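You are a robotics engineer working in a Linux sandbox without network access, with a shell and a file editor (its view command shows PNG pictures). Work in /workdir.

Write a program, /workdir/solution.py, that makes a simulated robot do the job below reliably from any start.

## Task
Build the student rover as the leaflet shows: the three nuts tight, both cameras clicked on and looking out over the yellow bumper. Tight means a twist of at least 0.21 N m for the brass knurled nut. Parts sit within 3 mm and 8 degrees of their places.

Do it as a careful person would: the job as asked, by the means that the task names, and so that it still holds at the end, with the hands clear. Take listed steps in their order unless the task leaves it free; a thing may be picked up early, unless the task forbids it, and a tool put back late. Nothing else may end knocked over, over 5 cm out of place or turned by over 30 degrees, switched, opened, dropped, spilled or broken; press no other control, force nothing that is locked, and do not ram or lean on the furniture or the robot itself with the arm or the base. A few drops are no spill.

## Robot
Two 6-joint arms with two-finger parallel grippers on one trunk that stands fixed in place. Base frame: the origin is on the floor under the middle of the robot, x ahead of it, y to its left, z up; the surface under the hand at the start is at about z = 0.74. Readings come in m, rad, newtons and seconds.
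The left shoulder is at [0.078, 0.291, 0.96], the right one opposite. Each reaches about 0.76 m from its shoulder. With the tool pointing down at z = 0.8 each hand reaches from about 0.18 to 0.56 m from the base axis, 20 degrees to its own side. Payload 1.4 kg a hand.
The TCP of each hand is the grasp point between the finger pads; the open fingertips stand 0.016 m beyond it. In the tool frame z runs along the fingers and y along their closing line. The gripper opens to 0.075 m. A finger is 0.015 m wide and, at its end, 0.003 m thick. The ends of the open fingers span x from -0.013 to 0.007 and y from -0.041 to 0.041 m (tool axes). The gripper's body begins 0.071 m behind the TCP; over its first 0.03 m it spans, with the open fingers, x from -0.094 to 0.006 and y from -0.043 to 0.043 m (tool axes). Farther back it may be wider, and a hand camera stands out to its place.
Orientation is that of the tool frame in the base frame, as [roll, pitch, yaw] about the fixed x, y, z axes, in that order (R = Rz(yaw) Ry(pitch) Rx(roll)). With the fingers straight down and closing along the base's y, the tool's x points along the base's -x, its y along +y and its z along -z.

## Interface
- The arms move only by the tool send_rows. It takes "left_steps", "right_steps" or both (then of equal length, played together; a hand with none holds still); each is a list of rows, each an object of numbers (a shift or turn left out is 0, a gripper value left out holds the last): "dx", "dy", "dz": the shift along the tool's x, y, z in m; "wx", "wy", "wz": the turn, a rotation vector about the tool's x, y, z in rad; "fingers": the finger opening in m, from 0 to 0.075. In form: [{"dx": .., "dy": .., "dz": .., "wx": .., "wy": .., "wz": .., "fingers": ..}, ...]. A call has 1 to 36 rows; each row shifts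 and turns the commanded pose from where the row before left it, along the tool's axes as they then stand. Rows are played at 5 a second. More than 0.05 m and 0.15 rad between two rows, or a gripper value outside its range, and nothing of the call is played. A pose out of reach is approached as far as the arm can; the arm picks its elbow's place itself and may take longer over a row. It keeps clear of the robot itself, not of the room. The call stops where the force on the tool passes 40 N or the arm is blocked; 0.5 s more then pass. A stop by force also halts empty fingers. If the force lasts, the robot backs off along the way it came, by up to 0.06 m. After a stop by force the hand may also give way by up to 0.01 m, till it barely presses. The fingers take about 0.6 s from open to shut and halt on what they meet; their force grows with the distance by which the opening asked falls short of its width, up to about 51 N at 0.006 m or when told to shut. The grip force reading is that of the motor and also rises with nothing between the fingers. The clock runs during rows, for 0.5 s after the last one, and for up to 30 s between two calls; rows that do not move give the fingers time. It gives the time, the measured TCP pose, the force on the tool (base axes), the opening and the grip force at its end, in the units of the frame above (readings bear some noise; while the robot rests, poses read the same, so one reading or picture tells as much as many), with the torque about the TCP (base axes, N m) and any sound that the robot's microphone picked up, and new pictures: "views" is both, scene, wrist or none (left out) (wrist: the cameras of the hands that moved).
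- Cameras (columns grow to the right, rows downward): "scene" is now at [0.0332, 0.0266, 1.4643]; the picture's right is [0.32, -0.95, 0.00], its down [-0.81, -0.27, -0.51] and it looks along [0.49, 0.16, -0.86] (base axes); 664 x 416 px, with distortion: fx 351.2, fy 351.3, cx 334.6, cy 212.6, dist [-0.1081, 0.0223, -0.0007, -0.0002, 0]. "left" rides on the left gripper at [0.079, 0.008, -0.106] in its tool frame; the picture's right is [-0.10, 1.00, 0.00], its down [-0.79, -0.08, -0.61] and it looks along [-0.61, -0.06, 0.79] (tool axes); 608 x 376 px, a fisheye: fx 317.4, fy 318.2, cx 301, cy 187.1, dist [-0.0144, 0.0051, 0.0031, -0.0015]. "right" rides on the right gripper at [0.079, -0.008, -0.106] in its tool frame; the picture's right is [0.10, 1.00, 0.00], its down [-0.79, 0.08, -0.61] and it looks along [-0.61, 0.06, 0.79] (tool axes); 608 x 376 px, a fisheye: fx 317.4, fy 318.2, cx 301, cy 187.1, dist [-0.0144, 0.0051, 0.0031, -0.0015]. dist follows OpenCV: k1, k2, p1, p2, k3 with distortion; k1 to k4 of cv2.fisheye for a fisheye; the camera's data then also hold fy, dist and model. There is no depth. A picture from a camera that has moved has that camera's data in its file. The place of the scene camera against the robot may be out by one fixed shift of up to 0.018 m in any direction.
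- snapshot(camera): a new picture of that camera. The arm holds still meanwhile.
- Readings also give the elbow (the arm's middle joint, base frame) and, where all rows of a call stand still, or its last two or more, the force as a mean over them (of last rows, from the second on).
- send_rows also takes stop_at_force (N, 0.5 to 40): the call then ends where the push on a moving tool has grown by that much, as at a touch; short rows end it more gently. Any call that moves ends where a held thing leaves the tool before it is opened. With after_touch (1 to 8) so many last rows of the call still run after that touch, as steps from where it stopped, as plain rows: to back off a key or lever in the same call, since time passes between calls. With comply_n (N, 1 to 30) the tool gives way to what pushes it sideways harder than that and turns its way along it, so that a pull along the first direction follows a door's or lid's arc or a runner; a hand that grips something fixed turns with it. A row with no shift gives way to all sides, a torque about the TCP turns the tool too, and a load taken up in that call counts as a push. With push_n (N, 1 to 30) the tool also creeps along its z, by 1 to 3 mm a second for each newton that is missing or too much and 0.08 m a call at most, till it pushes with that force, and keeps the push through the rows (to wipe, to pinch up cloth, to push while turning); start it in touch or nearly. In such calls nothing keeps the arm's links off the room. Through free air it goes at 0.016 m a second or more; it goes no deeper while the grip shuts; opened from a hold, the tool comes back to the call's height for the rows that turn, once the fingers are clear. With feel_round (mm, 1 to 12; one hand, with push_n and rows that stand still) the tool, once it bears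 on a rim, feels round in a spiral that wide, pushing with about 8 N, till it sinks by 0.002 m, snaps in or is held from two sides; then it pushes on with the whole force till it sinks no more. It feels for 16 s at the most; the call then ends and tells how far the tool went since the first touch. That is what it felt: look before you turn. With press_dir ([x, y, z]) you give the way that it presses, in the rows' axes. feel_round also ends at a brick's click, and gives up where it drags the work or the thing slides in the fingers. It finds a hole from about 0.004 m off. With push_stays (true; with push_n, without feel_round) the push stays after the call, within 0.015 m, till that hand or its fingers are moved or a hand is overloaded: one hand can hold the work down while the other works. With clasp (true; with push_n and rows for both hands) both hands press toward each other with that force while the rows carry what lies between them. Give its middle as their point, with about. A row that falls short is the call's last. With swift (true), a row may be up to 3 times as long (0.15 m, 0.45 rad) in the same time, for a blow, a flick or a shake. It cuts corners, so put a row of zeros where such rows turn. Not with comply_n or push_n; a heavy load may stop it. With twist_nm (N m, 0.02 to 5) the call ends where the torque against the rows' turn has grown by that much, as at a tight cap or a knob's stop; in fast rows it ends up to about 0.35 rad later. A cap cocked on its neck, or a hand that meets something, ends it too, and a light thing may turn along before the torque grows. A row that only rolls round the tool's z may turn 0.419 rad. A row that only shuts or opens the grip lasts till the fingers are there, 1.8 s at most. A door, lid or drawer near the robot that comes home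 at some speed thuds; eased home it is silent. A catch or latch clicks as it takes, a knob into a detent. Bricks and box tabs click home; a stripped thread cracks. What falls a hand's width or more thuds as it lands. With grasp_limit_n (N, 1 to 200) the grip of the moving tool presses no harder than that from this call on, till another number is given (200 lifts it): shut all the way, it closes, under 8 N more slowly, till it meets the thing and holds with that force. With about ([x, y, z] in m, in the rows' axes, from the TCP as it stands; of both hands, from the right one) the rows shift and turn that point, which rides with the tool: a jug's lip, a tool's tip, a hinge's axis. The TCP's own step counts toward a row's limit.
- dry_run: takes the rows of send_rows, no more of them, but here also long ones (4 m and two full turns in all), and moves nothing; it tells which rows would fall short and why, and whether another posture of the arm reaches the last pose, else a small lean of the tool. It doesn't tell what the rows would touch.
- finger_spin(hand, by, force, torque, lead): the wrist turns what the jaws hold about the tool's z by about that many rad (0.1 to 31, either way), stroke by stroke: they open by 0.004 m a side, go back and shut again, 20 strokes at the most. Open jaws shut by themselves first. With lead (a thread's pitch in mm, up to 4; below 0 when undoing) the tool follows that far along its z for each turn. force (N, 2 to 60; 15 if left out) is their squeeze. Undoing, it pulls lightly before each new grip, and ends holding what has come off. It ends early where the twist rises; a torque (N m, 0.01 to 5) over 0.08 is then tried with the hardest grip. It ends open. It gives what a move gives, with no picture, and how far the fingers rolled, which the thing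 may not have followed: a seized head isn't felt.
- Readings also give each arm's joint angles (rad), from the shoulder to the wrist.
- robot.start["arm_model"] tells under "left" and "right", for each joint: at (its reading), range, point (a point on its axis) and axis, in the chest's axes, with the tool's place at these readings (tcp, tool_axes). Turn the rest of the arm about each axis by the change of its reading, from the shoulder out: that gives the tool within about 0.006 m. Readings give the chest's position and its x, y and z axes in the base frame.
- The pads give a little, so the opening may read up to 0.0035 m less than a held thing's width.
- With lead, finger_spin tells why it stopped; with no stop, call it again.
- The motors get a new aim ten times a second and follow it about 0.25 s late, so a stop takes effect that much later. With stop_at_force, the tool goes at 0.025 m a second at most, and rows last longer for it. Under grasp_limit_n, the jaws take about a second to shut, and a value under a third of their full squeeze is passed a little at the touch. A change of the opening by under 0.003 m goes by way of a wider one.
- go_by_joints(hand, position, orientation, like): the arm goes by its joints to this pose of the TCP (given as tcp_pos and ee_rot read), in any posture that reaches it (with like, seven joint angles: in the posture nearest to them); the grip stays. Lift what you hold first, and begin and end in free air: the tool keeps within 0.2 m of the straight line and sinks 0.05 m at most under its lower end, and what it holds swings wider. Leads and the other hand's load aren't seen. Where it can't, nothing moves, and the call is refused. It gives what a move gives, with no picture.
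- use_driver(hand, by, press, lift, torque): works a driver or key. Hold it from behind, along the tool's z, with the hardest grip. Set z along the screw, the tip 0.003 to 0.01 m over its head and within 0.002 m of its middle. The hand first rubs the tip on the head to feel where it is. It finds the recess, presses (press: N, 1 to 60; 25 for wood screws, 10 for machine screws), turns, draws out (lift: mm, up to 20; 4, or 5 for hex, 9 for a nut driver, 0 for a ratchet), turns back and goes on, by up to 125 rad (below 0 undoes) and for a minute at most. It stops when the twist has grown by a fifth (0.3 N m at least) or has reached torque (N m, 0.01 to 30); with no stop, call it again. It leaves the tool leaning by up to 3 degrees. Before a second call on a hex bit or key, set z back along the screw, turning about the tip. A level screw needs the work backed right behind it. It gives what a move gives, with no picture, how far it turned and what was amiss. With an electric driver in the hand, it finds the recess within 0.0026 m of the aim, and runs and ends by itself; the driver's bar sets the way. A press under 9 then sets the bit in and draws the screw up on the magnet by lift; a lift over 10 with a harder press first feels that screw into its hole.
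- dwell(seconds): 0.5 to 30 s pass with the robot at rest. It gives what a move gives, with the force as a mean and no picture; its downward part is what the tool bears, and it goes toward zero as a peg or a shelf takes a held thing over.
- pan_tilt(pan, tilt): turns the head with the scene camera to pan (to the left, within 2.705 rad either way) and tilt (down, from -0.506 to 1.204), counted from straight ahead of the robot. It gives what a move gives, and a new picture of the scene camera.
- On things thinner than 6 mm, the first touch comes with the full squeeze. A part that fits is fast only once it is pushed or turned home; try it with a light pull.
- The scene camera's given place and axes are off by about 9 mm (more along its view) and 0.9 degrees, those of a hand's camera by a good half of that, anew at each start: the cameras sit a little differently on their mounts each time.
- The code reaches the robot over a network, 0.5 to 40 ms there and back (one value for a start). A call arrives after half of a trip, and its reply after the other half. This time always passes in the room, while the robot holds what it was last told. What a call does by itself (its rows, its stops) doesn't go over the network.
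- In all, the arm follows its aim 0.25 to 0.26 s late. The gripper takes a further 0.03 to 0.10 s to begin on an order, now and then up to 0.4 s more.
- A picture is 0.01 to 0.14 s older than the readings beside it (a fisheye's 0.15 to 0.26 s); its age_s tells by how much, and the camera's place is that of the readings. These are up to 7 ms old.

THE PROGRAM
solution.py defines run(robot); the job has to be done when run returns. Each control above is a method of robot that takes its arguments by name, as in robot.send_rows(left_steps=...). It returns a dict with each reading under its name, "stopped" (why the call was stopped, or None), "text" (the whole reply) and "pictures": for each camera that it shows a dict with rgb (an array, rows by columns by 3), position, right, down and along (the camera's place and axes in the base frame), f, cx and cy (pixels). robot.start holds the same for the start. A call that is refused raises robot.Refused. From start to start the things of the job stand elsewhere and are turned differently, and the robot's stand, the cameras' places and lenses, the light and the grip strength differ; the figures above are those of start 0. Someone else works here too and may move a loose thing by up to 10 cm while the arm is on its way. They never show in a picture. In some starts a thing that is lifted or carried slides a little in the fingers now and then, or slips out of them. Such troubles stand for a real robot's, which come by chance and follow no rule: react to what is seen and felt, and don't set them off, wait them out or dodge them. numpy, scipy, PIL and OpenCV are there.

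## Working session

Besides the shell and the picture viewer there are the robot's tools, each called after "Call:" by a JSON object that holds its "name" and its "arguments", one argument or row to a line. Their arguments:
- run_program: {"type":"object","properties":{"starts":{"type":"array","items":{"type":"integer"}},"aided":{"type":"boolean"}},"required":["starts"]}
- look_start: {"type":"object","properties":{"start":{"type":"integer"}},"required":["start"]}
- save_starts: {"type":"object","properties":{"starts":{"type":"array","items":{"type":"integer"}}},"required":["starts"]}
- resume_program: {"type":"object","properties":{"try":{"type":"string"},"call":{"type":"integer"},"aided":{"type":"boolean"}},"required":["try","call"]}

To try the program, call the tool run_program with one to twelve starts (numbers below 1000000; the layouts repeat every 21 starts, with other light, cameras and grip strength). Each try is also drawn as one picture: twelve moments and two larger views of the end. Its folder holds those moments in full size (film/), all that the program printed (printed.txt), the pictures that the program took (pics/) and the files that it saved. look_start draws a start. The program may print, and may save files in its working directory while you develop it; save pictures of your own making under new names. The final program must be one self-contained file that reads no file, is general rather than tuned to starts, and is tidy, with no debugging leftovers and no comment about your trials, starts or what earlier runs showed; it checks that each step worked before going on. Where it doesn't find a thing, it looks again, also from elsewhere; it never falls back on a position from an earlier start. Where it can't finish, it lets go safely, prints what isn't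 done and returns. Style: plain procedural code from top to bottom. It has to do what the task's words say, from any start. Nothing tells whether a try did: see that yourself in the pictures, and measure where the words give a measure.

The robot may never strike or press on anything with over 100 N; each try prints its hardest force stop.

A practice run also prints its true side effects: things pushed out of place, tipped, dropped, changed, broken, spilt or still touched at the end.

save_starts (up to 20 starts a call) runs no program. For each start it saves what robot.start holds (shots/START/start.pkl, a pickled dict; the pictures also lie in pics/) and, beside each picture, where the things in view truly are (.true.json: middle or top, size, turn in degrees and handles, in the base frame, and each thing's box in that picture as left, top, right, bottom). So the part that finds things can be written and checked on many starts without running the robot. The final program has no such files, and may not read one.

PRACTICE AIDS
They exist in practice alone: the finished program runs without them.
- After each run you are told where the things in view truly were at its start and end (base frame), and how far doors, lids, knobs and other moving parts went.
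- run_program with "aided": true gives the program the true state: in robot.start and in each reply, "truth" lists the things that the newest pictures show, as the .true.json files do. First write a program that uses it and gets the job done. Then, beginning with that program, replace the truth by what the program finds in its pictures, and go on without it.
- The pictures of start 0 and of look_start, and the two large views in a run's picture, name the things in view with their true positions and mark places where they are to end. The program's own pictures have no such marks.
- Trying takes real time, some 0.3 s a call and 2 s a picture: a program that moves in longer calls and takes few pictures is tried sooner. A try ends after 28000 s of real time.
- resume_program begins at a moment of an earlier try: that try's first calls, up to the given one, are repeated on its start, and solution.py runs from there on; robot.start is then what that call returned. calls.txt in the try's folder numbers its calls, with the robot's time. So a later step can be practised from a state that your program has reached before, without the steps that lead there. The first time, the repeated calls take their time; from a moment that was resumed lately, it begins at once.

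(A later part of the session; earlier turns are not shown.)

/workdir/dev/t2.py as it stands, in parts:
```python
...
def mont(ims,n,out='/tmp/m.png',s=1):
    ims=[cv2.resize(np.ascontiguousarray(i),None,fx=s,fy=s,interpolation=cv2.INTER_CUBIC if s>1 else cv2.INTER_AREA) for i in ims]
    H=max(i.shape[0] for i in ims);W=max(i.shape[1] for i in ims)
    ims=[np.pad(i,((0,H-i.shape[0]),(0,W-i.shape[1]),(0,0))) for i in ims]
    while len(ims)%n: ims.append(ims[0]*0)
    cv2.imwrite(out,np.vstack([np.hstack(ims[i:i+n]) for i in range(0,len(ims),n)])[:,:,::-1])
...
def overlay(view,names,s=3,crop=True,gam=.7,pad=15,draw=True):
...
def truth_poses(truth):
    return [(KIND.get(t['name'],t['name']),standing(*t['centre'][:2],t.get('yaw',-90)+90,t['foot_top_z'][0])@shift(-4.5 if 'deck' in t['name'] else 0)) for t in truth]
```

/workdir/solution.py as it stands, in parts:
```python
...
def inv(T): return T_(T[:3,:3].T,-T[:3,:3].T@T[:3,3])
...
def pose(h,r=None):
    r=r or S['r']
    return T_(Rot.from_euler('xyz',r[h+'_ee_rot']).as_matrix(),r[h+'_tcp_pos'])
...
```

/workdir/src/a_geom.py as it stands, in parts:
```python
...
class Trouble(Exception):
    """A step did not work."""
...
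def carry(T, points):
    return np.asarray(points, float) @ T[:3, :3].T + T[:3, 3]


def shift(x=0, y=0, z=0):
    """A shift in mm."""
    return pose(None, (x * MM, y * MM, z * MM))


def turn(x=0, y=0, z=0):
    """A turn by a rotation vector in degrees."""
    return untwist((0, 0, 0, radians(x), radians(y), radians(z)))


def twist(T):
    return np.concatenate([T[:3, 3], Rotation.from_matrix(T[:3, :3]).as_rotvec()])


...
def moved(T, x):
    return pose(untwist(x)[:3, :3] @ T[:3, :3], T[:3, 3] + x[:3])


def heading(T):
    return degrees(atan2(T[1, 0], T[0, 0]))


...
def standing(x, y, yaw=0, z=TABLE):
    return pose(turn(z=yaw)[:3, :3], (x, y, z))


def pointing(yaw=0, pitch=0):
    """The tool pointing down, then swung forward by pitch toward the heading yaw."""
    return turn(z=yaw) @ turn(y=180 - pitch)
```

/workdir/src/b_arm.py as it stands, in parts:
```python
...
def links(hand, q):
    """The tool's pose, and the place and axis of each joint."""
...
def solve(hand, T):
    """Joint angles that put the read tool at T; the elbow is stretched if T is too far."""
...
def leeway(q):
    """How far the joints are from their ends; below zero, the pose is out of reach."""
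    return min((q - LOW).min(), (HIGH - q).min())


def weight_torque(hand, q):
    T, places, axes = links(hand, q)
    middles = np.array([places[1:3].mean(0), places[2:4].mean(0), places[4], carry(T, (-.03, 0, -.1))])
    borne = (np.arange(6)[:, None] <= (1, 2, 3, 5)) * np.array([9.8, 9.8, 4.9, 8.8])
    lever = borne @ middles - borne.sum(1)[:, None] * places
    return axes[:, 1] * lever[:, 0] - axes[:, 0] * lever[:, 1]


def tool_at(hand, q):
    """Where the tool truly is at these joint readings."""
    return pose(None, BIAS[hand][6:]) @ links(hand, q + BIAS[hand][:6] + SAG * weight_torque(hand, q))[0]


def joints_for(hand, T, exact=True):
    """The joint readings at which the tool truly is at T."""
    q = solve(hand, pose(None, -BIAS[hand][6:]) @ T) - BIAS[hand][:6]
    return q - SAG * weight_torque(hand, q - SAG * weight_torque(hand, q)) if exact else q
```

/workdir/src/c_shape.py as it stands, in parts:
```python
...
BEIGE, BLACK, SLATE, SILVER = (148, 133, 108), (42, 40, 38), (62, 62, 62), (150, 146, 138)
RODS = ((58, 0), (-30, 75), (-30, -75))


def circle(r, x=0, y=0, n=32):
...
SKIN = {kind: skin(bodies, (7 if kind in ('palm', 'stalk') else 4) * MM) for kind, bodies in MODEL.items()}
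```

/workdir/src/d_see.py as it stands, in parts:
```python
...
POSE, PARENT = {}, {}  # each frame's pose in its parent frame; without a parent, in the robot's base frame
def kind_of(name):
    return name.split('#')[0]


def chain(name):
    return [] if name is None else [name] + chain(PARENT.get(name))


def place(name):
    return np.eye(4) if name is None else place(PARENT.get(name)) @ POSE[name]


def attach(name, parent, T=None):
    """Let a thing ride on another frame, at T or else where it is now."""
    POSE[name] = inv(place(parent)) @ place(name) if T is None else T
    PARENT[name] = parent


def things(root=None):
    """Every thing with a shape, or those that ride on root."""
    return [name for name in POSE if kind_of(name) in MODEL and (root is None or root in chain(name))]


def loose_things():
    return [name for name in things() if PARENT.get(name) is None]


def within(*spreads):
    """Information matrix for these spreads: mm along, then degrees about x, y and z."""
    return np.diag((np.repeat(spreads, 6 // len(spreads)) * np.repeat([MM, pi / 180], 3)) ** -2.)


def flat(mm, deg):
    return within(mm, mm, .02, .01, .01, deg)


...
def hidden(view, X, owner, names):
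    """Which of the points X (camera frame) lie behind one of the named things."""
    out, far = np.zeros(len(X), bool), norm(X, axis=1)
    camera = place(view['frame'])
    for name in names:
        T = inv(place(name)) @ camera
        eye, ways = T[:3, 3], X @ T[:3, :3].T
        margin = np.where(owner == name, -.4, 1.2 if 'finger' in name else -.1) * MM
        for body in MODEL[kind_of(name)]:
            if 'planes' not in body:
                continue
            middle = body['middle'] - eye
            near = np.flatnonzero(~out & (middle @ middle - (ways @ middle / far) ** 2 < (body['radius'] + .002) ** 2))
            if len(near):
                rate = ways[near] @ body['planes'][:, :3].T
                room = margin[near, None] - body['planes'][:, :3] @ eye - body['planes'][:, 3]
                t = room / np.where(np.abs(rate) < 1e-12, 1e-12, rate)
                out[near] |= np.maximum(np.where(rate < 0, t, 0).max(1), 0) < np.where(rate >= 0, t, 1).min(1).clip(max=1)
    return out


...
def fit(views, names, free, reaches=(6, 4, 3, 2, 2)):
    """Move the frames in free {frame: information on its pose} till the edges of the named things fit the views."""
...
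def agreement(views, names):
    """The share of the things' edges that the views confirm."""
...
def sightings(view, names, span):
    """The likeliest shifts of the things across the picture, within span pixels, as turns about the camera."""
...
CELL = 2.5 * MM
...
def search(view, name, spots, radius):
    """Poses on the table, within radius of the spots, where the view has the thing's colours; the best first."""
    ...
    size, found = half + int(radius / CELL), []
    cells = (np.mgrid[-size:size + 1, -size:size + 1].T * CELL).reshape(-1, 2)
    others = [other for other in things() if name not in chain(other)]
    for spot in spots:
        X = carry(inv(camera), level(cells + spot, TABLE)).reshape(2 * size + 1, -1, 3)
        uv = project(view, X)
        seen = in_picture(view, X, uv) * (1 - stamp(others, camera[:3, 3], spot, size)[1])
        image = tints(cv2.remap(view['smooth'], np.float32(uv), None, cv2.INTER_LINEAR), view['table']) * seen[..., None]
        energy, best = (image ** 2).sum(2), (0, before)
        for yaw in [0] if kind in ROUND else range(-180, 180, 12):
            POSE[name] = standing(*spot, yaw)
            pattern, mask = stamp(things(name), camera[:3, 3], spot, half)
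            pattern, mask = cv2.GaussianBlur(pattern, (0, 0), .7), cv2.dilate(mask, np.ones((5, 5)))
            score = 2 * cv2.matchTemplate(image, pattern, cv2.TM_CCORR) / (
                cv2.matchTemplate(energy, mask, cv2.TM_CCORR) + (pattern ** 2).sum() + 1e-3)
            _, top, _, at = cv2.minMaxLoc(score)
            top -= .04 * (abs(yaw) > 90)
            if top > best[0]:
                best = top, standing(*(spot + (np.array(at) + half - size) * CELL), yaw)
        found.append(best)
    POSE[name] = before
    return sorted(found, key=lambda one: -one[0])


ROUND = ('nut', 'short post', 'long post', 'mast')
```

```bash
cd /workdir; ls runs/006_start0 runs/006_start0/pics | head -30; head -8 runs/006_start0/calls.txt | cut -c1-200; df -h . | tail -1; du -sh runs; python3 -c "
import pickle,cv2,numpy as np,glob
L=pickle.load(open('runs/006_start0/log.pkl','rb'))
r=[r for r in L if r.get('tag')=='scene'][0]
for f in glob.glob('runs/006_start0/pics/*scene.png'): print(f,np.abs(cv2.imread(f)[...,::-1].astype(int)-r['pictures']['scene']['rgb']).max())
print(L[0]['text'][:900])"
```

```text
runs/006_start0:
calls.txt
film
film.png
log.pkl
pics
printed.txt
solution.py

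runs/006_start0/pics:
000_left.json
000_left.png
000_right.json
000_right.png
000_scene.json
000_scene.png
004_scene.json
004_scene.png
006_left.json
006_left.png
007_left.json
007_left.png
009_left.json
009_left.png
011_right.json
011_right.png
013_right.json
013_right.png
014_right.json
014_right.png
1 3.8 s send_rows
2 6.7 s send_rows
3 7.7 s pan_tilt
4 11.0 s send_rows
5 12.1 s send_rows
6 13.4 s send_rows
7 14.8 s send_rows
8 17.9 s send_rows
/dev/vda        252G  1.7G   80G   3% /
280M	runs
runs/006_start0/pics/000_scene.png 220
runs/006_start0/pics/004_scene.png 0
time_s: 3.8
left_tcp_pos: [0.1986, 0.546, 0.9981]
left_ee_rot: [3.131, 0.25, -2.089]
left_contact_force: [-1.5, -4.4, -2.4]
left_mean force: [-1.44, -4.36, -3.01]
left_ft_torque: [-0.04, 0.03, 0.06]
left_width: 0.075
left_gripper_force: 0.0
left_joint angles: [-1.052, -0.023, 0.0, 1.763, 1.152, 1.581, 0.0]
left_elbow: [0.067, 0.312, 1.2238]
right_tcp_pos: [0.3026, -0.137, 0.9814]
right_ee_rot: [3.136, -0.004, -3.13]
right_contact_force: [-0.4, -0.1, -0.1]
right_mean force: [0.26, 0.1, -0.2]
right_ft_torque: [-0.02, 0.01, 0.03]
right_width: 0.075
right_gripper_force: 0.1
right_joint angles: [0.517, 0.222, 0.0, 1.574, 1.347, 1.566, 0.503]
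right_elbow: [0.1278, -0.2609, 1.218]
left joints allow a turn about the tool's z of: [2.094, -2.094]
chest position: [0.0002, 0.0, 0.96]
chest axes: [[1.0, 0.0, 0.0], [0.0, 1.0, 0.0], [0.0, 0.0, 1.0]]
head pan, tilt: [0.325, 1.031]
```

```bash
cd /workdir; python3 - <<'E'
s=open('src/d_see.py').read()
s=s.replace("""        energy, best = (image ** 2).sum(2), (0, before)
""","""        energy = (image ** 2).sum(2)
""").replace("np.ones((5, 5)))","np.ones((9, 9)))").replace("""            top -= .04 * (abs(yaw) > 90)
            if top > best[0]:
                best = top, standing(*(spot + (np.array(at) + half - size) * CELL), yaw)
        found.append(best)
""","""            found.append((top - .04 * (abs(yaw) > 90), standing(*(spot + (np.array(at) + half - size) * CELL), yaw)))
""").replace("""ROUND = ('nut', 'short post', 'long post', 'mast')
""",'''def find(view, name, spots, radius):
    """Put the thing where it best fits the view, if it is seen anywhere near the spots."""
    before, tried, best = POSE[name], [], (1.0, None)
    for colour, T in search(view, name, spots, radius):
        if len(tried) == 12 or colour < max(.4, best[0] - 1):
            break
        if all(norm(T[:3, 3] - other[:3, 3]) > .015 or abs(heading(inv(T) @ other)) > 5 for other in tried):
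            tried.append(T)
            POSE[name] = T
            fit([view], things(name), {name: flat(5, 10)}, (3, 3, 2, 2) if 'scene' in view['frame'] else (10, 7, 5, 3, 2))
            best = max(best, (colour + agreement([view], things(name)), POSE[name]), key=lambda one: one[0])
    POSE[name] = before if best[1] is None else best[1]
    return best[1] is not None
''')
open('src/d_see.py','w').write(s)
s=open('src/c_shape.py').read()
s=s.replace("RODS = ((58, 0), (-30, 75), (-30, -75))\n","RODS = ((58, 0), (-30, 75), (-30, -75))\nROUND = ('nut', 'short post', 'long post', 'mast')\n")
open('src/c_shape.py','w').write(s)
E
cat > src/e_move.py <<'E'


# ---------------------------------------------------------------- moving
# The joints stick, so the arms are steered joint by joint, with each command leading its joint by the friction.

LIVE = {}  # the robot, and its newest readings
AIM = {}  # the joint angles that each arm was last told
LEAD = {hand: np.outer((-1, 1), (3.5, 18, 14, 14, 12, 12)) * 1e-3 for hand in HANDS}  # going down, going up
KICK = {hand: np.outer((1, 1), (12, 38, 25, 20, 16, 16)) * 1e-3 for hand in HANDS}  # a pulse that just frees a joint
DRIFT = {hand: np.zeros(6) for hand in HANDS}  # where the tool was last seen, against the arm model
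OPEN = 0.075


def read_tool(hand):
    return pose(Rotation.from_euler('xyz', LIVE[hand + '_ee_rot']).as_matrix(), LIVE[hand + '_tcp_pos'])


def joints(hand):
    return solve(hand, read_tool(hand))


def opening(hand):
    return LIVE[hand + '_width']


def held(hand):
    return next((name for name in things(hand) if kind_of(name) in PARTS), None)


def take_in(reply):
    """Note the readings; return the pictures as views."""
    LIVE.update(reply)
    for hand in HANDS:
        POSE[hand] = moved(tool_at(hand, joints(hand)), DRIFT[hand])
        for side, sign in (('+', 1), ('-', -1)):
            attach(f'finger{side}#{hand}', hand, shift(y=sign * opening(hand) / 2 / MM))
    return [as_view(picture, camera) for camera, picture in (reply.get('pictures') or {}).items()]


def snap(camera):
    return as_view(LIVE['robot'].snapshot(camera=camera)['pictures'][camera], camera)


def play(hand, aims, fingers=None, rest=0, **options):
    """Command these joint angles in turn, then stand still for some rows."""
    rows, T = [], links(hand, AIM[hand])[0]
    for aim in aims:
        x = gap(T, links(hand, aim)[0])
        for q in np.linspace(AIM[hand], aim, 2 + int(max(norm(x[:3]) / .045, norm(x[3:]) / .14)))[1:]:
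            T, before = links(hand, q)[0], T
            rows.append(dict(zip(('dx', 'dy', 'dz', 'wx', 'wy', 'wz'), twist(inv(before) @ T).tolist())))
        AIM[hand] = aim
    rows += [{} for _ in range(rest)]
    if fingers is not None:
        rows[0]['fingers'] = float(np.clip(fingers, 0, OPEN))
    for first in range(0, len(rows), 36):
        take_in(LIVE['robot'].send_rows(**{hand + '_steps': rows[first:first + 36]}, **options))
        if LIVE['stopped']:
            AIM[hand] = joints(hand)
            raise Trouble(f'the {hand} arm stopped: {LIVE["stopped"]}')


def slack(hand):
    """The aim at which the arm stays where it is and gives way alike to all sides."""
    return joints(hand) + LEAD[hand].mean(0)


def steer(hand, path, free_air=True, **options):
    """Make the joints follow a path; in free air, learn their friction from where they end."""
    last, travel, aims = joints(hand), np.zeros(6), []
    for q in path:
        step = np.where(np.abs(q - last) > .002, q - last, 0)
        last, travel = last + step, np.where(step * travel < 0, step, travel + step)
        aims.append(q + np.choose(np.sign(travel).astype(int) + 1, (LEAD[hand][0], LEAD[hand].mean(0), LEAD[hand][1])))
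    play(hand, aims, **options)
    if free_air:
        for j in np.flatnonzero(np.abs(travel) > .04):
            LEAD[hand][int(travel[j] > 0), j] += .25 * np.clip(path[-1][j] - joints(hand)[j], -.012, .012)


def reach_for(hand, T, exact=True):
    return joints_for(hand, moved(T, -DRIFT[hand]), exact)


def raised(T, height):
    return pose(None, (0, 0, height)) @ T


def eased(length):
    """Shares of a way that is so many rows long, slowing down at the end."""
    steps = np.r_[.6, np.ones(int(length)), .5, .25]
    return np.cumsum(steps) / steps.sum()


def line(hand, A, B, pace=.02):
    x = gap(A, B)
    path = [reach_for(hand, moved(A, x * share)) for share in eased(max(norm(x[:3]), .25 * norm(x[3:])) / pace)]
    if min(map(leeway, path)) < 0:
        raise Trouble(f'the {hand} arm cannot reach {B[:3, 3].round(3)}')
    return path


def slide(hand, T, pace=.02, **options):
    steer(hand, line(hand, POSE[hand], T, pace), **options)


def trim(hand, goal, point, tolerance, tries=4, loose_shoulder=0.0):
    """Tap the joints toward the angles goal, till the tool is within tolerance (mm, degrees) at point."""
    for count in range(tries):
        q = joints(hand)
        _, places, axes = links(hand, q)
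        J = np.vstack([np.cross(axes, point - places).T, axes.T])
        spread = np.linalg.inv(within(*tolerance)) + np.outer(J[:, 1], J[:, 1]) * loose_shoulder ** 2
        W = J.T @ np.linalg.solve(spread, J)
        best = (goal - q) @ W @ (goal - q) - 1, None
        for used in itertools.chain(*(itertools.combinations(range(6), n) for n in range(1, 7))):
            used, step = list(used), np.zeros(6)
            noise = W.diagonal()[used] * np.array([1, 2, 1.5, 1, 1, 1])[used] ** 2
            step[used] = np.linalg.solve(W[np.ix_(used, used)] + np.diag(noise) * .15 ** 2, W[used] @ (goal - q))
            left = goal - q - step
            cost = left @ W @ left + noise @ (.0005 ** 2 + (.15 * step[used]) ** 2)
            best = min(best, (cost, step), key=lambda one: one[0])
        step = best[1]
        if step is None:
            return count
        way, rest = (step > 0).astype(int), slack(hand)
        gain = np.array([.6, .8, .7, .5, .45, .5])
        play(hand, [rest, rest + np.sign(step) * KICK[hand][way, range(6)] + step / gain, rest + step])
        short = (step - joints(hand) + q) * np.sign(step)
        KICK[hand][way, range(6)] += np.clip(.6 * short / gain / (1 + np.abs(step) / .01), -.004, .004)
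    return tries


# ---------------------------------------------------------------- keeping clear

def obstacles(hand, but=()):
    return np.vstack([carry(place(name), SKIN[kind_of(name)]) for name in things()
                      if hand not in chain(name) and name not in but])


def hand_points(width):
    """The hand's surface in the tool's axes, less the very ends of the fingers."""
    points = np.vstack([SKIN['finger+'][::2] + (0, width / 2, 0), SKIN['finger-'][::2] - (0, width / 2, 0),
                        SKIN['palm'][::2], SKIN['stalk']])
    return points[points[:, 2] < 4 * MM]


def clearance(tree, T, points):
    points = carry(T, points)
    return min(tree.query(points, distance_upper_bound=.03)[0].min(), points[:, 2].min() - TABLE, .03)


def overhead(hand, T, height):
    """Joint angles with the tool over T at this height, drawn in and pitched up as far as the arm needs."""
    out = T[:3, 3] - FOOT[hand]
    out = np.append(out[:2], 0) / norm(out[:2])
    for step in range(30):
        x = np.r_[(0, 0, height - T[2, 3]) - out * .006 * step, np.cross(out, (0, 0, 1)) * .012 * step]
        q = reach_for(hand, moved(T, x), exact=False)
        if leeway(q) > .02 and q[2] > .6:
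            break
    return q.clip(LOW + .02, HIGH - .02)


def travel(hand, T, **options):
    """Go up, across and down to T, as high as it takes to keep clear."""
    tree, points, load = cKDTree(obstacles(hand)), hand_points(OPEN)[::3], held(hand)
    if load:
        points = np.vstack([points, carry(POSE[load], SKIN[kind_of(load)][::1 + len(SKIN[kind_of(load)]) // 500])])
    start, best = POSE[hand], (-1, None)
    ends = [(end[:3, 3], clearance(tree, end, points)) for end in (start, T)]
    DRIFT[hand] = DRIFT[hand] * (norm(gap(start, T)[:3]) < .08)
    if leeway(reach_for(hand, T)) < 0:
        raise Trouble(f'the {hand} arm cannot reach {T[:3, 3].round(3)}')
    for height in np.arange(min(start[2, 3], T[2, 3], 1.1), 1.17, .035):
        corners = [joints(hand)] + [overhead(hand, start, z) for z in np.arange(height, start[2, 3] + .001, -.04)[::-1]]
        corners += [overhead(hand, T, z) for z in np.arange(height, T[2, 3] + .001, -.04)] + [reach_for(hand, T)]
        hops = [gap(links(hand, a)[0], links(hand, b)[0]) for a, b in zip(corners, corners[1:])]
        run = np.cumsum([0] + [max(norm(x[:3]) / .035, norm(x[3:]) / .11) + 1e-6 for x in hops])
        path = np.array([np.interp(eased(run[-1]) * run[-1], run, column) for column in np.array(corners).T]).T
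        margin = 1
        for q in np.vstack([path, (path[1:] + path[:-1]) / 2]):
            at = tool_at(hand, q)
            needed = min([.025] + [.6 * free + .25 * norm(at[:3, 3] - end) for end, free in ends])
            margin = min(margin, clearance(tree, at, points) - needed + .003)
            if margin < best[0]:
                break
        best = max(best, (margin, path), key=lambda one: one[0])
        if margin >= 0:
            break
    steer(hand, best[1], **options)


def park(hand):
    T = standing(.44, .44, 0, 1.12) @ pointing(20, 50) if hand == 'left' else standing(.45, -.4, 0, 1.12) @ pointing(-14, 50)
    if norm(gap(POSE[hand], T)[:3]) > .03:
        travel(hand, T, rest=1)
E
cat > src/f_look.py <<'E'


# ---------------------------------------------------------------- looking and calibrating

SIGHTS = {hand: [] for hand in HANDS}  # joint readings, with where the tool was seen to be
TABLE_SPOTS = np.mgrid[.34:.7:.22, -.12:.7:.22].reshape(2, -1).T


def stated_pose(view):
    axes = np.array([view['right'], view['down'], view['along']]).T
    return pose(Rotation.from_matrix(axes).as_matrix(), view['position'])


def measure(views, roots, loose=None, reaches=(6, 4, 3, 2, 2), doubt=(1.5, .35)):
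    """Fit the hands that took the views, and the things on roots; loose gives more freedom to some frames."""
    hands = [PARENT[view['frame']] for view in views]
    free = {hand: within(*doubt) for hand in hands}
    free.update({root: flat(1.5, 1) for root in roots if PARENT.get(root) is None})
    free.update(loose or {})
    spread = fit(views, sorted({name for root in roots for name in things(root)}), free, reaches)
    for hand in hands:
        DRIFT[hand] = gap(tool_at(hand, joints(hand)), POSE[hand])
    return spread


def neighbours(hand, count=6):
    return sorted(loose_things(), key=lambda name: norm(gap(POSE[hand], POSE[name])[:2]) - .15 * (name == 'base'))[:count]


def calibrate(hand):
    """Fit the arm's offsets to all that its camera has seen."""
    sights = SIGHTS[hand][:6] + SIGHTS[hand][6:][-14:]
    angles = [q + SAG * weight_torque(hand, q) for q, _ in sights]
    usual = np.array([10, 12, 12, 50, 40, 50, 12, 10, 6]) * 1e-3

    def misses(x):
        offsets = x * usual
        gaps = [gap(pose(None, offsets[6:]) @ links(hand, q + offsets[:6])[0], T) for q, (_, T) in zip(angles, sights)]
        return np.append(gaps / np.repeat([.001, .004], 3), x)

    BIAS[hand] = least_squares(misses, BIAS[hand] / usual, loss='soft_l1', f_scale=2, max_nfev=8).x * usual
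    DRIFT[hand] = gap(tool_at(hand, joints(hand)), POSE[hand])


def take_bearings(hand, T):
    """Look from T and find from the things in view where the hand truly is."""
    travel(hand, T, rest=2)
    view, roots = snap(hand), loose_things()
    names = [name for root in roots for name in things(root)]
    before, camera, best = dict(POSE), place(view['frame']), (0, None)
    for roll in (0, 4, -4):
        POSE.update(before)
        POSE[hand] = camera @ turn(z=roll) @ inv(POSE[view['frame']])
        for swing in sightings(view, names, 40 if SIGHTS[hand] else 90):
            POSE.update(before)
            POSE[hand] = camera @ turn(z=roll) @ inv(swing) @ inv(POSE[view['frame']])
            fit([view], names, {hand: within(20, 20, 8, 3, 3, 3)}, (14, 10, 8, 6, 4))
            measure([view], roots, {root: flat(4, 3) for root in roots if root != 'base'}, (8, 6, 4, 3, 2, 2), (10, 3))
            best = max(best, (agreement([view], names), dict(POSE)), key=lambda one: one[0])
            if best[0] > .6:
                break
        if best[0] > .6:
            break
    POSE.update(best[1] if best[0] > .45 else before)
    DRIFT[hand] = np.zeros(6)
    if best[0] > .45:
        if not SIGHTS['left']:
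            correction = pose(None, gap(POSE[hand], before[hand])[:3] * (1, 1, 0))
            POSE.update({name: correction @ POSE[name] for name in roots + [hand, 'scene camera']})
        SIGHTS[hand].append((joints(hand), POSE[hand]))
        calibrate(hand)
    return best[0]


def survey(robot):
    """Park the arms, calibrate cameras and arms, and find every part."""
    LIVE['robot'] = robot
    views = take_in(robot.start)
    for hand in HANDS:
        AIM[hand] = joints(hand)
        attach('palm#' + hand, hand, np.eye(4))
        attach('stalk#' + hand, hand, np.eye(4))
        view = next(view for view in views if view['frame'] == hand + ' camera')
        attach(view['frame'], hand, inv(read_tool(hand)) @ stated_pose(view))
    for hand in HANDS:
        park(hand)
        play(hand, [], fingers=OPEN, rest=1)
        view = snap(hand)
        fit([view], ['finger+#' + hand, 'finger-#' + hand], {view['frame']: within(5, 5, 8, .5, .5, .5)},
            (30, 24, 18, 12, 8, 5, 3, 2, 2))
    scene = take_in(robot.pan_tilt(pan=.35, tilt=1.0))[0]
    POSE['scene camera'] = stated_pose(scene)
    for name in ('base', 'top deck', 'plywood deck', 'battery#0', 'battery#1', 'rack', 'crossbar', 'computer',
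                 'black camera', 'nut#0', 'nut#1', 'nut#2', 'white camera'):
        POSE[name] = standing(0, 0)
        if name == 'rack':
            for i, y in enumerate((75, 25, -25)):
                attach(f'short post#{i}', name, shift(-26, y, 14))
                attach(f'long post#{i}', name, shift(26, y, 14))
            for i, x in enumerate((-26, 26)):
                attach(f'mast#{i}', name, shift(x, -75, 2))
        if not find(scene, name, TABLE_SPOTS, .115):
            raise Trouble(f'the {kind_of(name)} was not found')
    for hand, root, outlooks in (
            ('left', 'base', ((-40, 0, 1.0, -5, 15), (-60, 170, .98, 10, 15), (-30, -120, .98, -30, 30), (-70, -220, .9, -40, 5))),
            ('right', 'rack', ((-130, 0, .96, 40, 20), (-130, 110, 1.0, 70, 35), (-170, -40, .88, 10, 10)))):
        for x, y, z, yaw, pitch in outlooks:
            take_bearings(hand, standing(*POSE[root][:2, 3], 0, z) @ shift(x, y) @ pointing(yaw, pitch))
        park(hand)
    fit([scene], [name for root in loose_things() for name in things(root)], {'scene camera': within(15, 1)}, (8, 6, 4, 3, 2, 2))
E
sed -i 's/^        margin = np.where(owner == name/        if "stalk" in name:\n            continue\n&/' src/d_see.py
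cat > src/g_work.py <<'E'
PARTS = {}
E
cat > dev/hooks.py <<'E'

# ---- dev hooks
import pickle, time, traceback
REC=[]
def _state(): return dict(POSE=dict(POSE),PARENT=dict(PARENT),BIAS=dict(BIAS),DRIFT=dict(DRIFT),LIVE={k:v for k,v in LIVE.items() if k not in('robot','pictures','truth','arm_model')})
def _thin(v):
    d={k:x for k,x in v.items() if k not in('rgb','smooth')}; d['sum']=int(np.asarray(v['rgb'],np.int64).sum()); return d
def note(*a):
    s=' '.join(str(np.round(x,2)) if isinstance(x,(float,np.ndarray,np.floating)) else str(x) for x in a)
    REC.append(dict(what='note',text=s,t=LIVE.get('time_s'),call=_calls[0]))
_calls=[0]
_as_view=as_view
def as_view(p,c):
    v=_as_view(p,c); v['call']=_calls[0]; return v
class _Robot:
    def __init__(s,r): s._r=r; s.start=r.start; s.Refused=r.Refused
    def __getattr__(s,n):
        def f(**k):
            _calls[0]+=1; r=getattr(s._r,n)(**k)
            if n!='snapshot': REC.append(dict(what='call',name=n,call=_calls[0],opts={a:b for a,b in k.items() if 'steps' not in a},aim=dict(AIM),reply={a:b for a,b in r.items() if a!='pictures'}))
            elif 'truth' in r: REC.append(dict(what='truth',truth=r['truth'],call=_calls[0]))
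            return r
        return f
def _wrap(n,views=False):
    f=globals()[n]
    def g(*a,**k):
        e=dict(what=n,args=(([_thin(v) for v in a[0]],)+a[1:] if views else a),kw=k,before=_state(),call=_calls[0],t=LIVE.get('time_s'))
        try:
            e['result']=f(*a,**k); return e['result']
        finally:
            e['after']=_state(); REC.append(e)
    globals()[n]=g
_wrap('measure',True); _wrap('take_bearings'); _wrap('steer'); _wrap('trim')
_SAVE=('POSE','PARENT','BIAS','DRIFT','AIM','LEAD','KICK','SIGHTS')
def checkpoint(tag):
    import copy
    REC.append(dict(what='check',tag=tag,call=_calls[0],state=copy.deepcopy({k:globals()[k] for k in _SAVE}))); note('CHECK',tag,'cpu',round(time.process_time()),'real',round(time.time()-_t0))
def restore(robot,st):
    for k,v in st.items(): globals()[k].clear(); globals()[k].update(v)
    LIVE['robot']=robot; take_in(robot.start)
def run(robot):
    global _t0
    _t0=time.time(); np.set_printoptions(suppress=True,linewidth=200,precision=2)
    try: experiment(_Robot(robot))
    except BaseException: note(traceback.format_exc()); print(traceback.format_exc()[-500:])
    checkpoint('end'); pickle.dump(REC,open('rec.pkl','wb'))
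E
cat > dev/x1.py <<'E'
def experiment(robot):
    survey(robot)
E
cat > mk.sh <<'E'
#!/bin/sh
# usage: mk.sh experiment
cd /workdir; cat src/*.py dev/hooks.py dev/$1.py > solution.py; python3 -m py_compile solution.py
E
chmod +x mk.sh; ./mk.sh x1
cat >> dev/t2.py <<'E'
def rundir(n,st=None): return sorted(glob.glob(f'/workdir/runs/{n:03d}_start{"*" if st is None else st}'),key=lambda d:int(d.split('start')[-1].split('_')[0]))
def rec(d):
    R=pickle.load(open(d+'/rec.pkl','rb'))
    for e in R: e['dir']=d
    return R
def setstate(s):
    for k,v in s.items(): globals()[k].clear(); globals()[k].update(v)
def fatten(v,d):
    cam=v['frame'].split()[0]; fs=glob.glob(f'{d}/pics/*_{cam}.png'); off=_OFF.get(d,0)
    for f in sorted(fs,key=lambda f:abs(int(os.path.basename(f).split('_')[0])-v['call']-off)):
        im=cv2.imread(f)[...,::-1]
        if int(im.astype(np.int64).sum())==v['sum']:
            _OFF[d]=int(os.path.basename(f).split('_')[0])-v['call']; return as_view(dict(v,rgb=im),cam)
_OFF={}
def views_of(e): return [fatten(v,e['dir']) for v in e['args'][0]]
def notes(d,pat=''):
    for e in rec(d):
        if e['what']=='note' and pat in e['text']: print(e['call'],e['t'],e['text'])
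def note(*a): print(*a)
U=np.array([1e3]*3+[57.3]*3)
E
```

```text
(no output)
```

Call:
{"name": "run_program", "arguments": {
  "starts": [0,3,5]
}}

```text
start 0: the program ran to its end; ended at 56 s after 23 calls; force stops 0; side effects: none; picture: runs/010_start0/film.png
truly, at the start (base frame, m): round drive base middle [0.482, 0.208, 0.826], turned -79.0 degrees; blue battery pack middle [0.465, 0.041, 0.755], turned -93.0 degrees; blue battery pack middle [0.438, -0.038, 0.755], turned -93.0 degrees; short black post middle [0.534, 0.02, 0.774], turned -90.0 degrees; long silver post middle [0.586, 0.02, 0.782], turned -90.0 degrees; short black post middle [0.534, -0.03, 0.774], turned -90.0 degrees; long silver post middle [0.586, -0.03, 0.782], turned -90.0 degrees; short black post middle [0.534, -0.08, 0.774], turned -90.0 degrees; long silver post middle [0.586, -0.08, 0.782], turned -90.0 degrees; plywood deck middle [0.345, 0.503, 0.748], turned -95.0 degrees; mini computer middle [0.453, -0.135, 0.754], turned -92.0 degrees; black top deck middle [0.541, 0.499, 0.75], turned -104.0 degrees; mast rod middle [0.534, -0.13, 0.789], turned -90.0 degrees; mast rod middle [0.586, -0.13, 0.789], turned -90.0 degrees; red crossbar middle [0.293, 0.306, 0.751], turned -94.0 degrees; brass knurled nut middle [0.307, 0.05, 0.748], turned -177.0 degrees
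truly, at the end (base frame, m): round drive base middle [0.482, 0.208, 0.826], turned -79.0 degrees; blue battery pack middle [0.465, 0.041, 0.755], turned -93.0 degrees; blue battery pack middle [0.438, -0.038, 0.755], turned -93.0 degrees; short black post middle [0.534, 0.02, 0.774], turned -90.0 degrees; long silver post middle [0.586, 0.02, 0.782], turned -90.0 degrees; short black post middle [0.534, -0.03, 0.774], turned -90.0 degrees; long silver post middle [0.586, -0.03, 0.782], turned -90.0 degrees; short black post middle [0.534, -0.08, 0.774], turned -90.0 degrees; long silver post middle [0.586, -0.08, 0.782], turned -90.0 degrees; plywood deck middle [0.345, 0.503, 0.748], turned -95.0 degrees; mini computer middle [0.453, -0.135, 0.754], turned -92.0 degrees; black top deck middle [0.541, 0.499, 0.75], turned -104.0 degrees; mast rod middle [0.534, -0.13, 0.789], turned -90.0 degrees; mast rod middle [0.586, -0.13, 0.789], turned -90.0 degrees; red crossbar middle [0.293, 0.306, 0.751], turned -94.0 degrees; brass knurled nut middle [0.307, 0.05, 0.748], turned -177.0 degrees

start 3: the program ran to its end; ended at 53 s after 23 calls; force stops 0; side effects: none; picture: runs/010_start3/film.png
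truly, at the start (base frame, m): round drive base middle [0.483, 0.229, 0.826], turned -98.0 degrees; blue battery pack middle [0.462, 0.056, 0.755], turned -105.0 degrees; blue battery pack middle [0.441, -0.004, 0.755], turned -91.0 degrees; short black post middle [0.534, 0.02, 0.774], turned -90.0 degrees; long silver post middle [0.586, 0.02, 0.782], turned -90.0 degrees; short black post middle [0.534, -0.03, 0.774], turned -90.0 degrees; long silver post middle [0.586, -0.03, 0.782], turned -90.0 degrees; short black post middle [0.534, -0.08, 0.774], turned -90.0 degrees; long silver post middle [0.586, -0.08, 0.782], turned -90.0 degrees; plywood deck middle [0.354, 0.489, 0.748], turned -88.0 degrees; mini computer middle [0.462, -0.101, 0.754], turned -84.0 degrees; black top deck middle [0.539, 0.475, 0.75], turned -90.0 degrees; mast rod middle [0.534, -0.13, 0.789], turned -90.0 degrees; mast rod middle [0.586, -0.13, 0.789], turned -90.0 degrees; red crossbar middle [0.299, 0.262, 0.751], turned -70.0 degrees; brass knurled nut middle [0.383, 0.068, 0.748], turned 159.0 degrees
truly, at the end (base frame, m): round drive base middle [0.483, 0.229, 0.826], turned -98.0 degrees; blue battery pack middle [0.462, 0.056, 0.755], turned -105.0 degrees; blue battery pack middle [0.441, -0.004, 0.755], turned -91.0 degrees; short black post middle [0.534, 0.02, 0.774], turned -90.0 degrees; long silver post middle [0.586, 0.02, 0.782], turned -90.0 degrees; short black post middle [0.534, -0.03, 0.774], turned -90.0 degrees; long silver post middle [0.586, -0.03, 0.782], turned -90.0 degrees; short black post middle [0.534, -0.08, 0.774], turned -90.0 degrees; long silver post middle [0.586, -0.08, 0.782], turned -90.0 degrees; plywood deck middle [0.354, 0.489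, 0.748], turned -88.0 degrees; mini computer middle [0.462, -0.101, 0.754], turned -84.0 degrees; black top deck middle [0.539, 0.475, 0.75], turned -90.0 degrees; mast rod middle [0.534, -0.13, 0.789], turned -90.0 degrees; mast rod middle [0.586, -0.13, 0.789], turned -90.0 degrees; red crossbar middle [0.299, 0.262, 0.751], turned -70.0 degrees; brass knurled nut middle [0.383, 0.068, 0.748], turned 159.0 degrees

start 5: the program ran to its end; ended at 53 s after 23 calls; force stops 0; side effects: none; picture: runs/010_start5/film.png
truly, at the start (base frame, m): round drive base middle [0.479, 0.215, 0.826], turned -73.0 degrees; blue battery pack middle [0.434, 0.045, 0.755], turned -89.0 degrees; blue battery pack middle [0.452, -0.027, 0.755], turned -97.0 degrees; short black post middle [0.534, 0.02, 0.774], turned -90.0 degrees; long silver post middle [0.586, 0.02, 0.782], turned -90.0 degrees; short black post middle [0.534, -0.03, 0.774], turned -90.0 degrees; long silver post middle [0.586, -0.03, 0.782], turned -90.0 degrees; short black post middle [0.534, -0.08, 0.774], turned -90.0 degrees; long silver post middle [0.586, -0.08, 0.782], turned -90.0 degrees; plywood deck middle [0.335, 0.472, 0.748], turned -91.0 degrees; mini computer middle [0.469, -0.119, 0.754], turned -93.0 degrees; black top deck middle [0.532, 0.483, 0.75], turned -90.0 degrees; mast rod middle [0.534, -0.13, 0.789], turned -90.0 degrees; mast rod middle [0.586, -0.13, 0.789], turned -90.0 degrees; red crossbar middle [0.306, 0.224, 0.751], turned -92.0 degrees; brass knurled nut middle [0.356, 0.044, 0.748], turned -145.0 degrees
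truly, at the end (base frame, m): round drive base middle [0.479, 0.215, 0.826], turned -73.0 degrees; blue battery pack middle [0.434, 0.045, 0.755], turned -89.0 degrees; blue battery pack middle [0.452, -0.027, 0.755], turned -97.0 degrees; short black post middle [0.534, 0.02, 0.774], turned -90.0 degrees; long silver post middle [0.586, 0.02, 0.782], turned -90.0 degrees; short black post middle [0.534, -0.03, 0.774], turned -90.0 degrees; long silver post middle [0.586, -0.03, 0.782], turned -90.0 degrees; short black post middle [0.534, -0.08, 0.774], turned -90.0 degrees; long silver post middle [0.586, -0.08, 0.782], turned -90.0 degrees; plywood deck middle [0.335, 0.472, 0.748], turned -91.0 degrees; mini computer middle [0.469, -0.119, 0.754], turned -93.0 degrees; black top deck middle [0.532, 0.483, 0.75], turned -90.0 degrees; mast rod middle [0.534, -0.13, 0.789], turned -90.0 degrees; mast rod middle [0.586, -0.13, 0.789], turned -90.0 degrees; red crossbar middle [0.306, 0.224, 0.751], turned -92.0 degrees; brass knurled nut middle [0.356, 0.044, 0.748], turned -145.0 degrees
```

```bash
cd /workdir; cat > /tmp/t.py <<'E'
exec(open('dev/t2.py').read())
Ms=pickle.load(open('dev/mounts2.pkl','rb'))
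ims=[]
for d in rundir(10):
    st=int(d.split('start')[-1]); R=rec(d); notes(d)
    print([round(float(e['result']),2) for e in R if e['what']=='take_bearings'])
    s=R[-2]['state']; setstate(s)
    for h in HANDS:
        print(h,BIAS[h]*1e3,np.abs([gap(tool_at(h,q),T)*U for q,T in SIGHTS[h]]).max(0), twist(inv(Ms[st,h])@POSE[h+' camera'])*U if (st,h) in Ms else '')
    TP=truth_poses(json.load(open(glob.glob(f'shots/{st}/pics/*scene.true.json')[0]))['things'] if 0 else (lambda j:j if isinstance(j,list) else list(j.values())[-1])(json.load(open(glob.glob(f'shots/{st}/pics/*scene*.true.json')[0]))))
    print(*[(k[:5],min([gap(T,place(n)) for n in things() if kind_of(n)==k],key=lambda x:norm(x[:3]))[:2].__mul__(1e3).round().tolist()) for k,T in TP])
    ms=[R[i-1] for i,e in enumerate(R) if e['what']=='take_bearings']
    if st==5:
      for e in ms[1:]:
        setstate(e['after']); ims.append(overlay(views_of(e)[0],things(),1,False))
mont(ims,3)
E
rm -f /tmp/m.png; python3 /tmp/t.py
```

```text
23 55.7 CHECK end cpu 20 real 78
[0.83, 0.82, 0.75, 0.74, 0.76, 0.78, 0.75]
left [  2.07 -13.84   0.19  25.93 -41.68 -42.37   5.78  -7.43  -1.58] [0.37 1.1  0.63 0.46 0.19 0.17] [ 1.04  0.03 -0.36 -0.09 -0.39  0.1 ]
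right [  -5.68   -6.02   -3.66  -34.57    2.7  -127.86   -7.      3.2     1.49] [0.99 1.21 0.89 0.11 0.14 0.3 ] [-0.73 -0.06 -0.23 -0.07  0.26 -0.1 ]
('base', [0.0, -2.0]) ('batte', [2.0, -2.0]) ('batte', [3.0, -3.0]) ('short', [2.0, -1.0]) ('long ', [2.0, -1.0]) ('short', [3.0, -1.0]) ('long ', [3.0, -1.0]) ('short', [3.0, -1.0]) ('long ', [3.0, -1.0]) ('plywo', [-2.0, -2.0]) ('compu', [4.0, -2.0]) ('top d', [-2.0, -1.0]) ('mast', [4.0, -1.0]) ('mast', [4.0, -1.0]) ('cross', [-1.0, -3.0]) ('nut', [1.0, -3.0])
23 53.0 CHECK end cpu 18 real 74
[0.86, 0.84, 0.83, 0.81, 0.72, 0.68, 0.71]
left [  6.76 -11.36   1.76  22.44   1.2  -45.07   5.86  -1.63  -0.69] [0.59 1.17 1.99 0.22 0.25 0.06] [ 1.32 -0.05 -0.36 -0.11 -0.51  0.15]
right [ -7.58  -8.2   -8.59 -21.95  11.19 -57.57  -7.95   4.25  -0.99] [0.77 1.26 0.74 0.18 0.35 0.34] [-1.32 -0.06 -0.29 -0.11  0.51 -0.14]
('base', [1.0, -1.0]) ('batte', [2.0, -1.0]) ('batte', [2.0, -2.0]) ('short', [2.0, -1.0]) ('long ', [2.0, -1.0]) ('short', [2.0, -1.0]) ('long ', [2.0, -1.0]) ('short', [3.0, -1.0]) ('long ', [3.0, -1.0]) ('plywo', [0.0, -2.0]) ('compu', [3.0, -1.0]) ('top d', [0.0, -1.0]) ('mast', [3.0, -1.0]) ('mast', [3.0, -1.0]) ('cross', [1.0, -2.0]) ('nut', [2.0, -2.0])
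23 53.5 CHECK end cpu 18 real 77
[0.78, 0.8, 0.74, 0.72, 0.77, 0.77, 0.75]
left [ -0.06  -9.58  -3.45   4.1   13.82 -39.26   1.66   3.56   0.19] [0.47 0.94 0.6  0.23 0.25 0.24] 
right [-10.28  -8.45  -4.68 -32.54  42.21  48.69 -15.22   6.67   0.95] [0.7  1.18 0.32 0.16 0.2  0.3 ] 
('base', [2.0, -1.0]) ('batte', [0.0, -1.0]) ('batte', [-0.0, -2.0]) ('short', [0.0, -2.0]) ('long ', [0.0, -2.0]) ('short', [-0.0, -2.0]) ('long ', [-0.0, -2.0]) ('short', [-1.0, -2.0]) ('long ', [-1.0, -2.0]) ('plywo', [3.0, 2.0]) ('compu', [-1.0, -1.0]) ('top d', [4.0, 0.0]) ('mast', [-1.0, -2.0]) ('mast', [-1.0, -2.0]) ('cross', [2.0, 1.0]) ('nut', [-0.0, -1.0])
```

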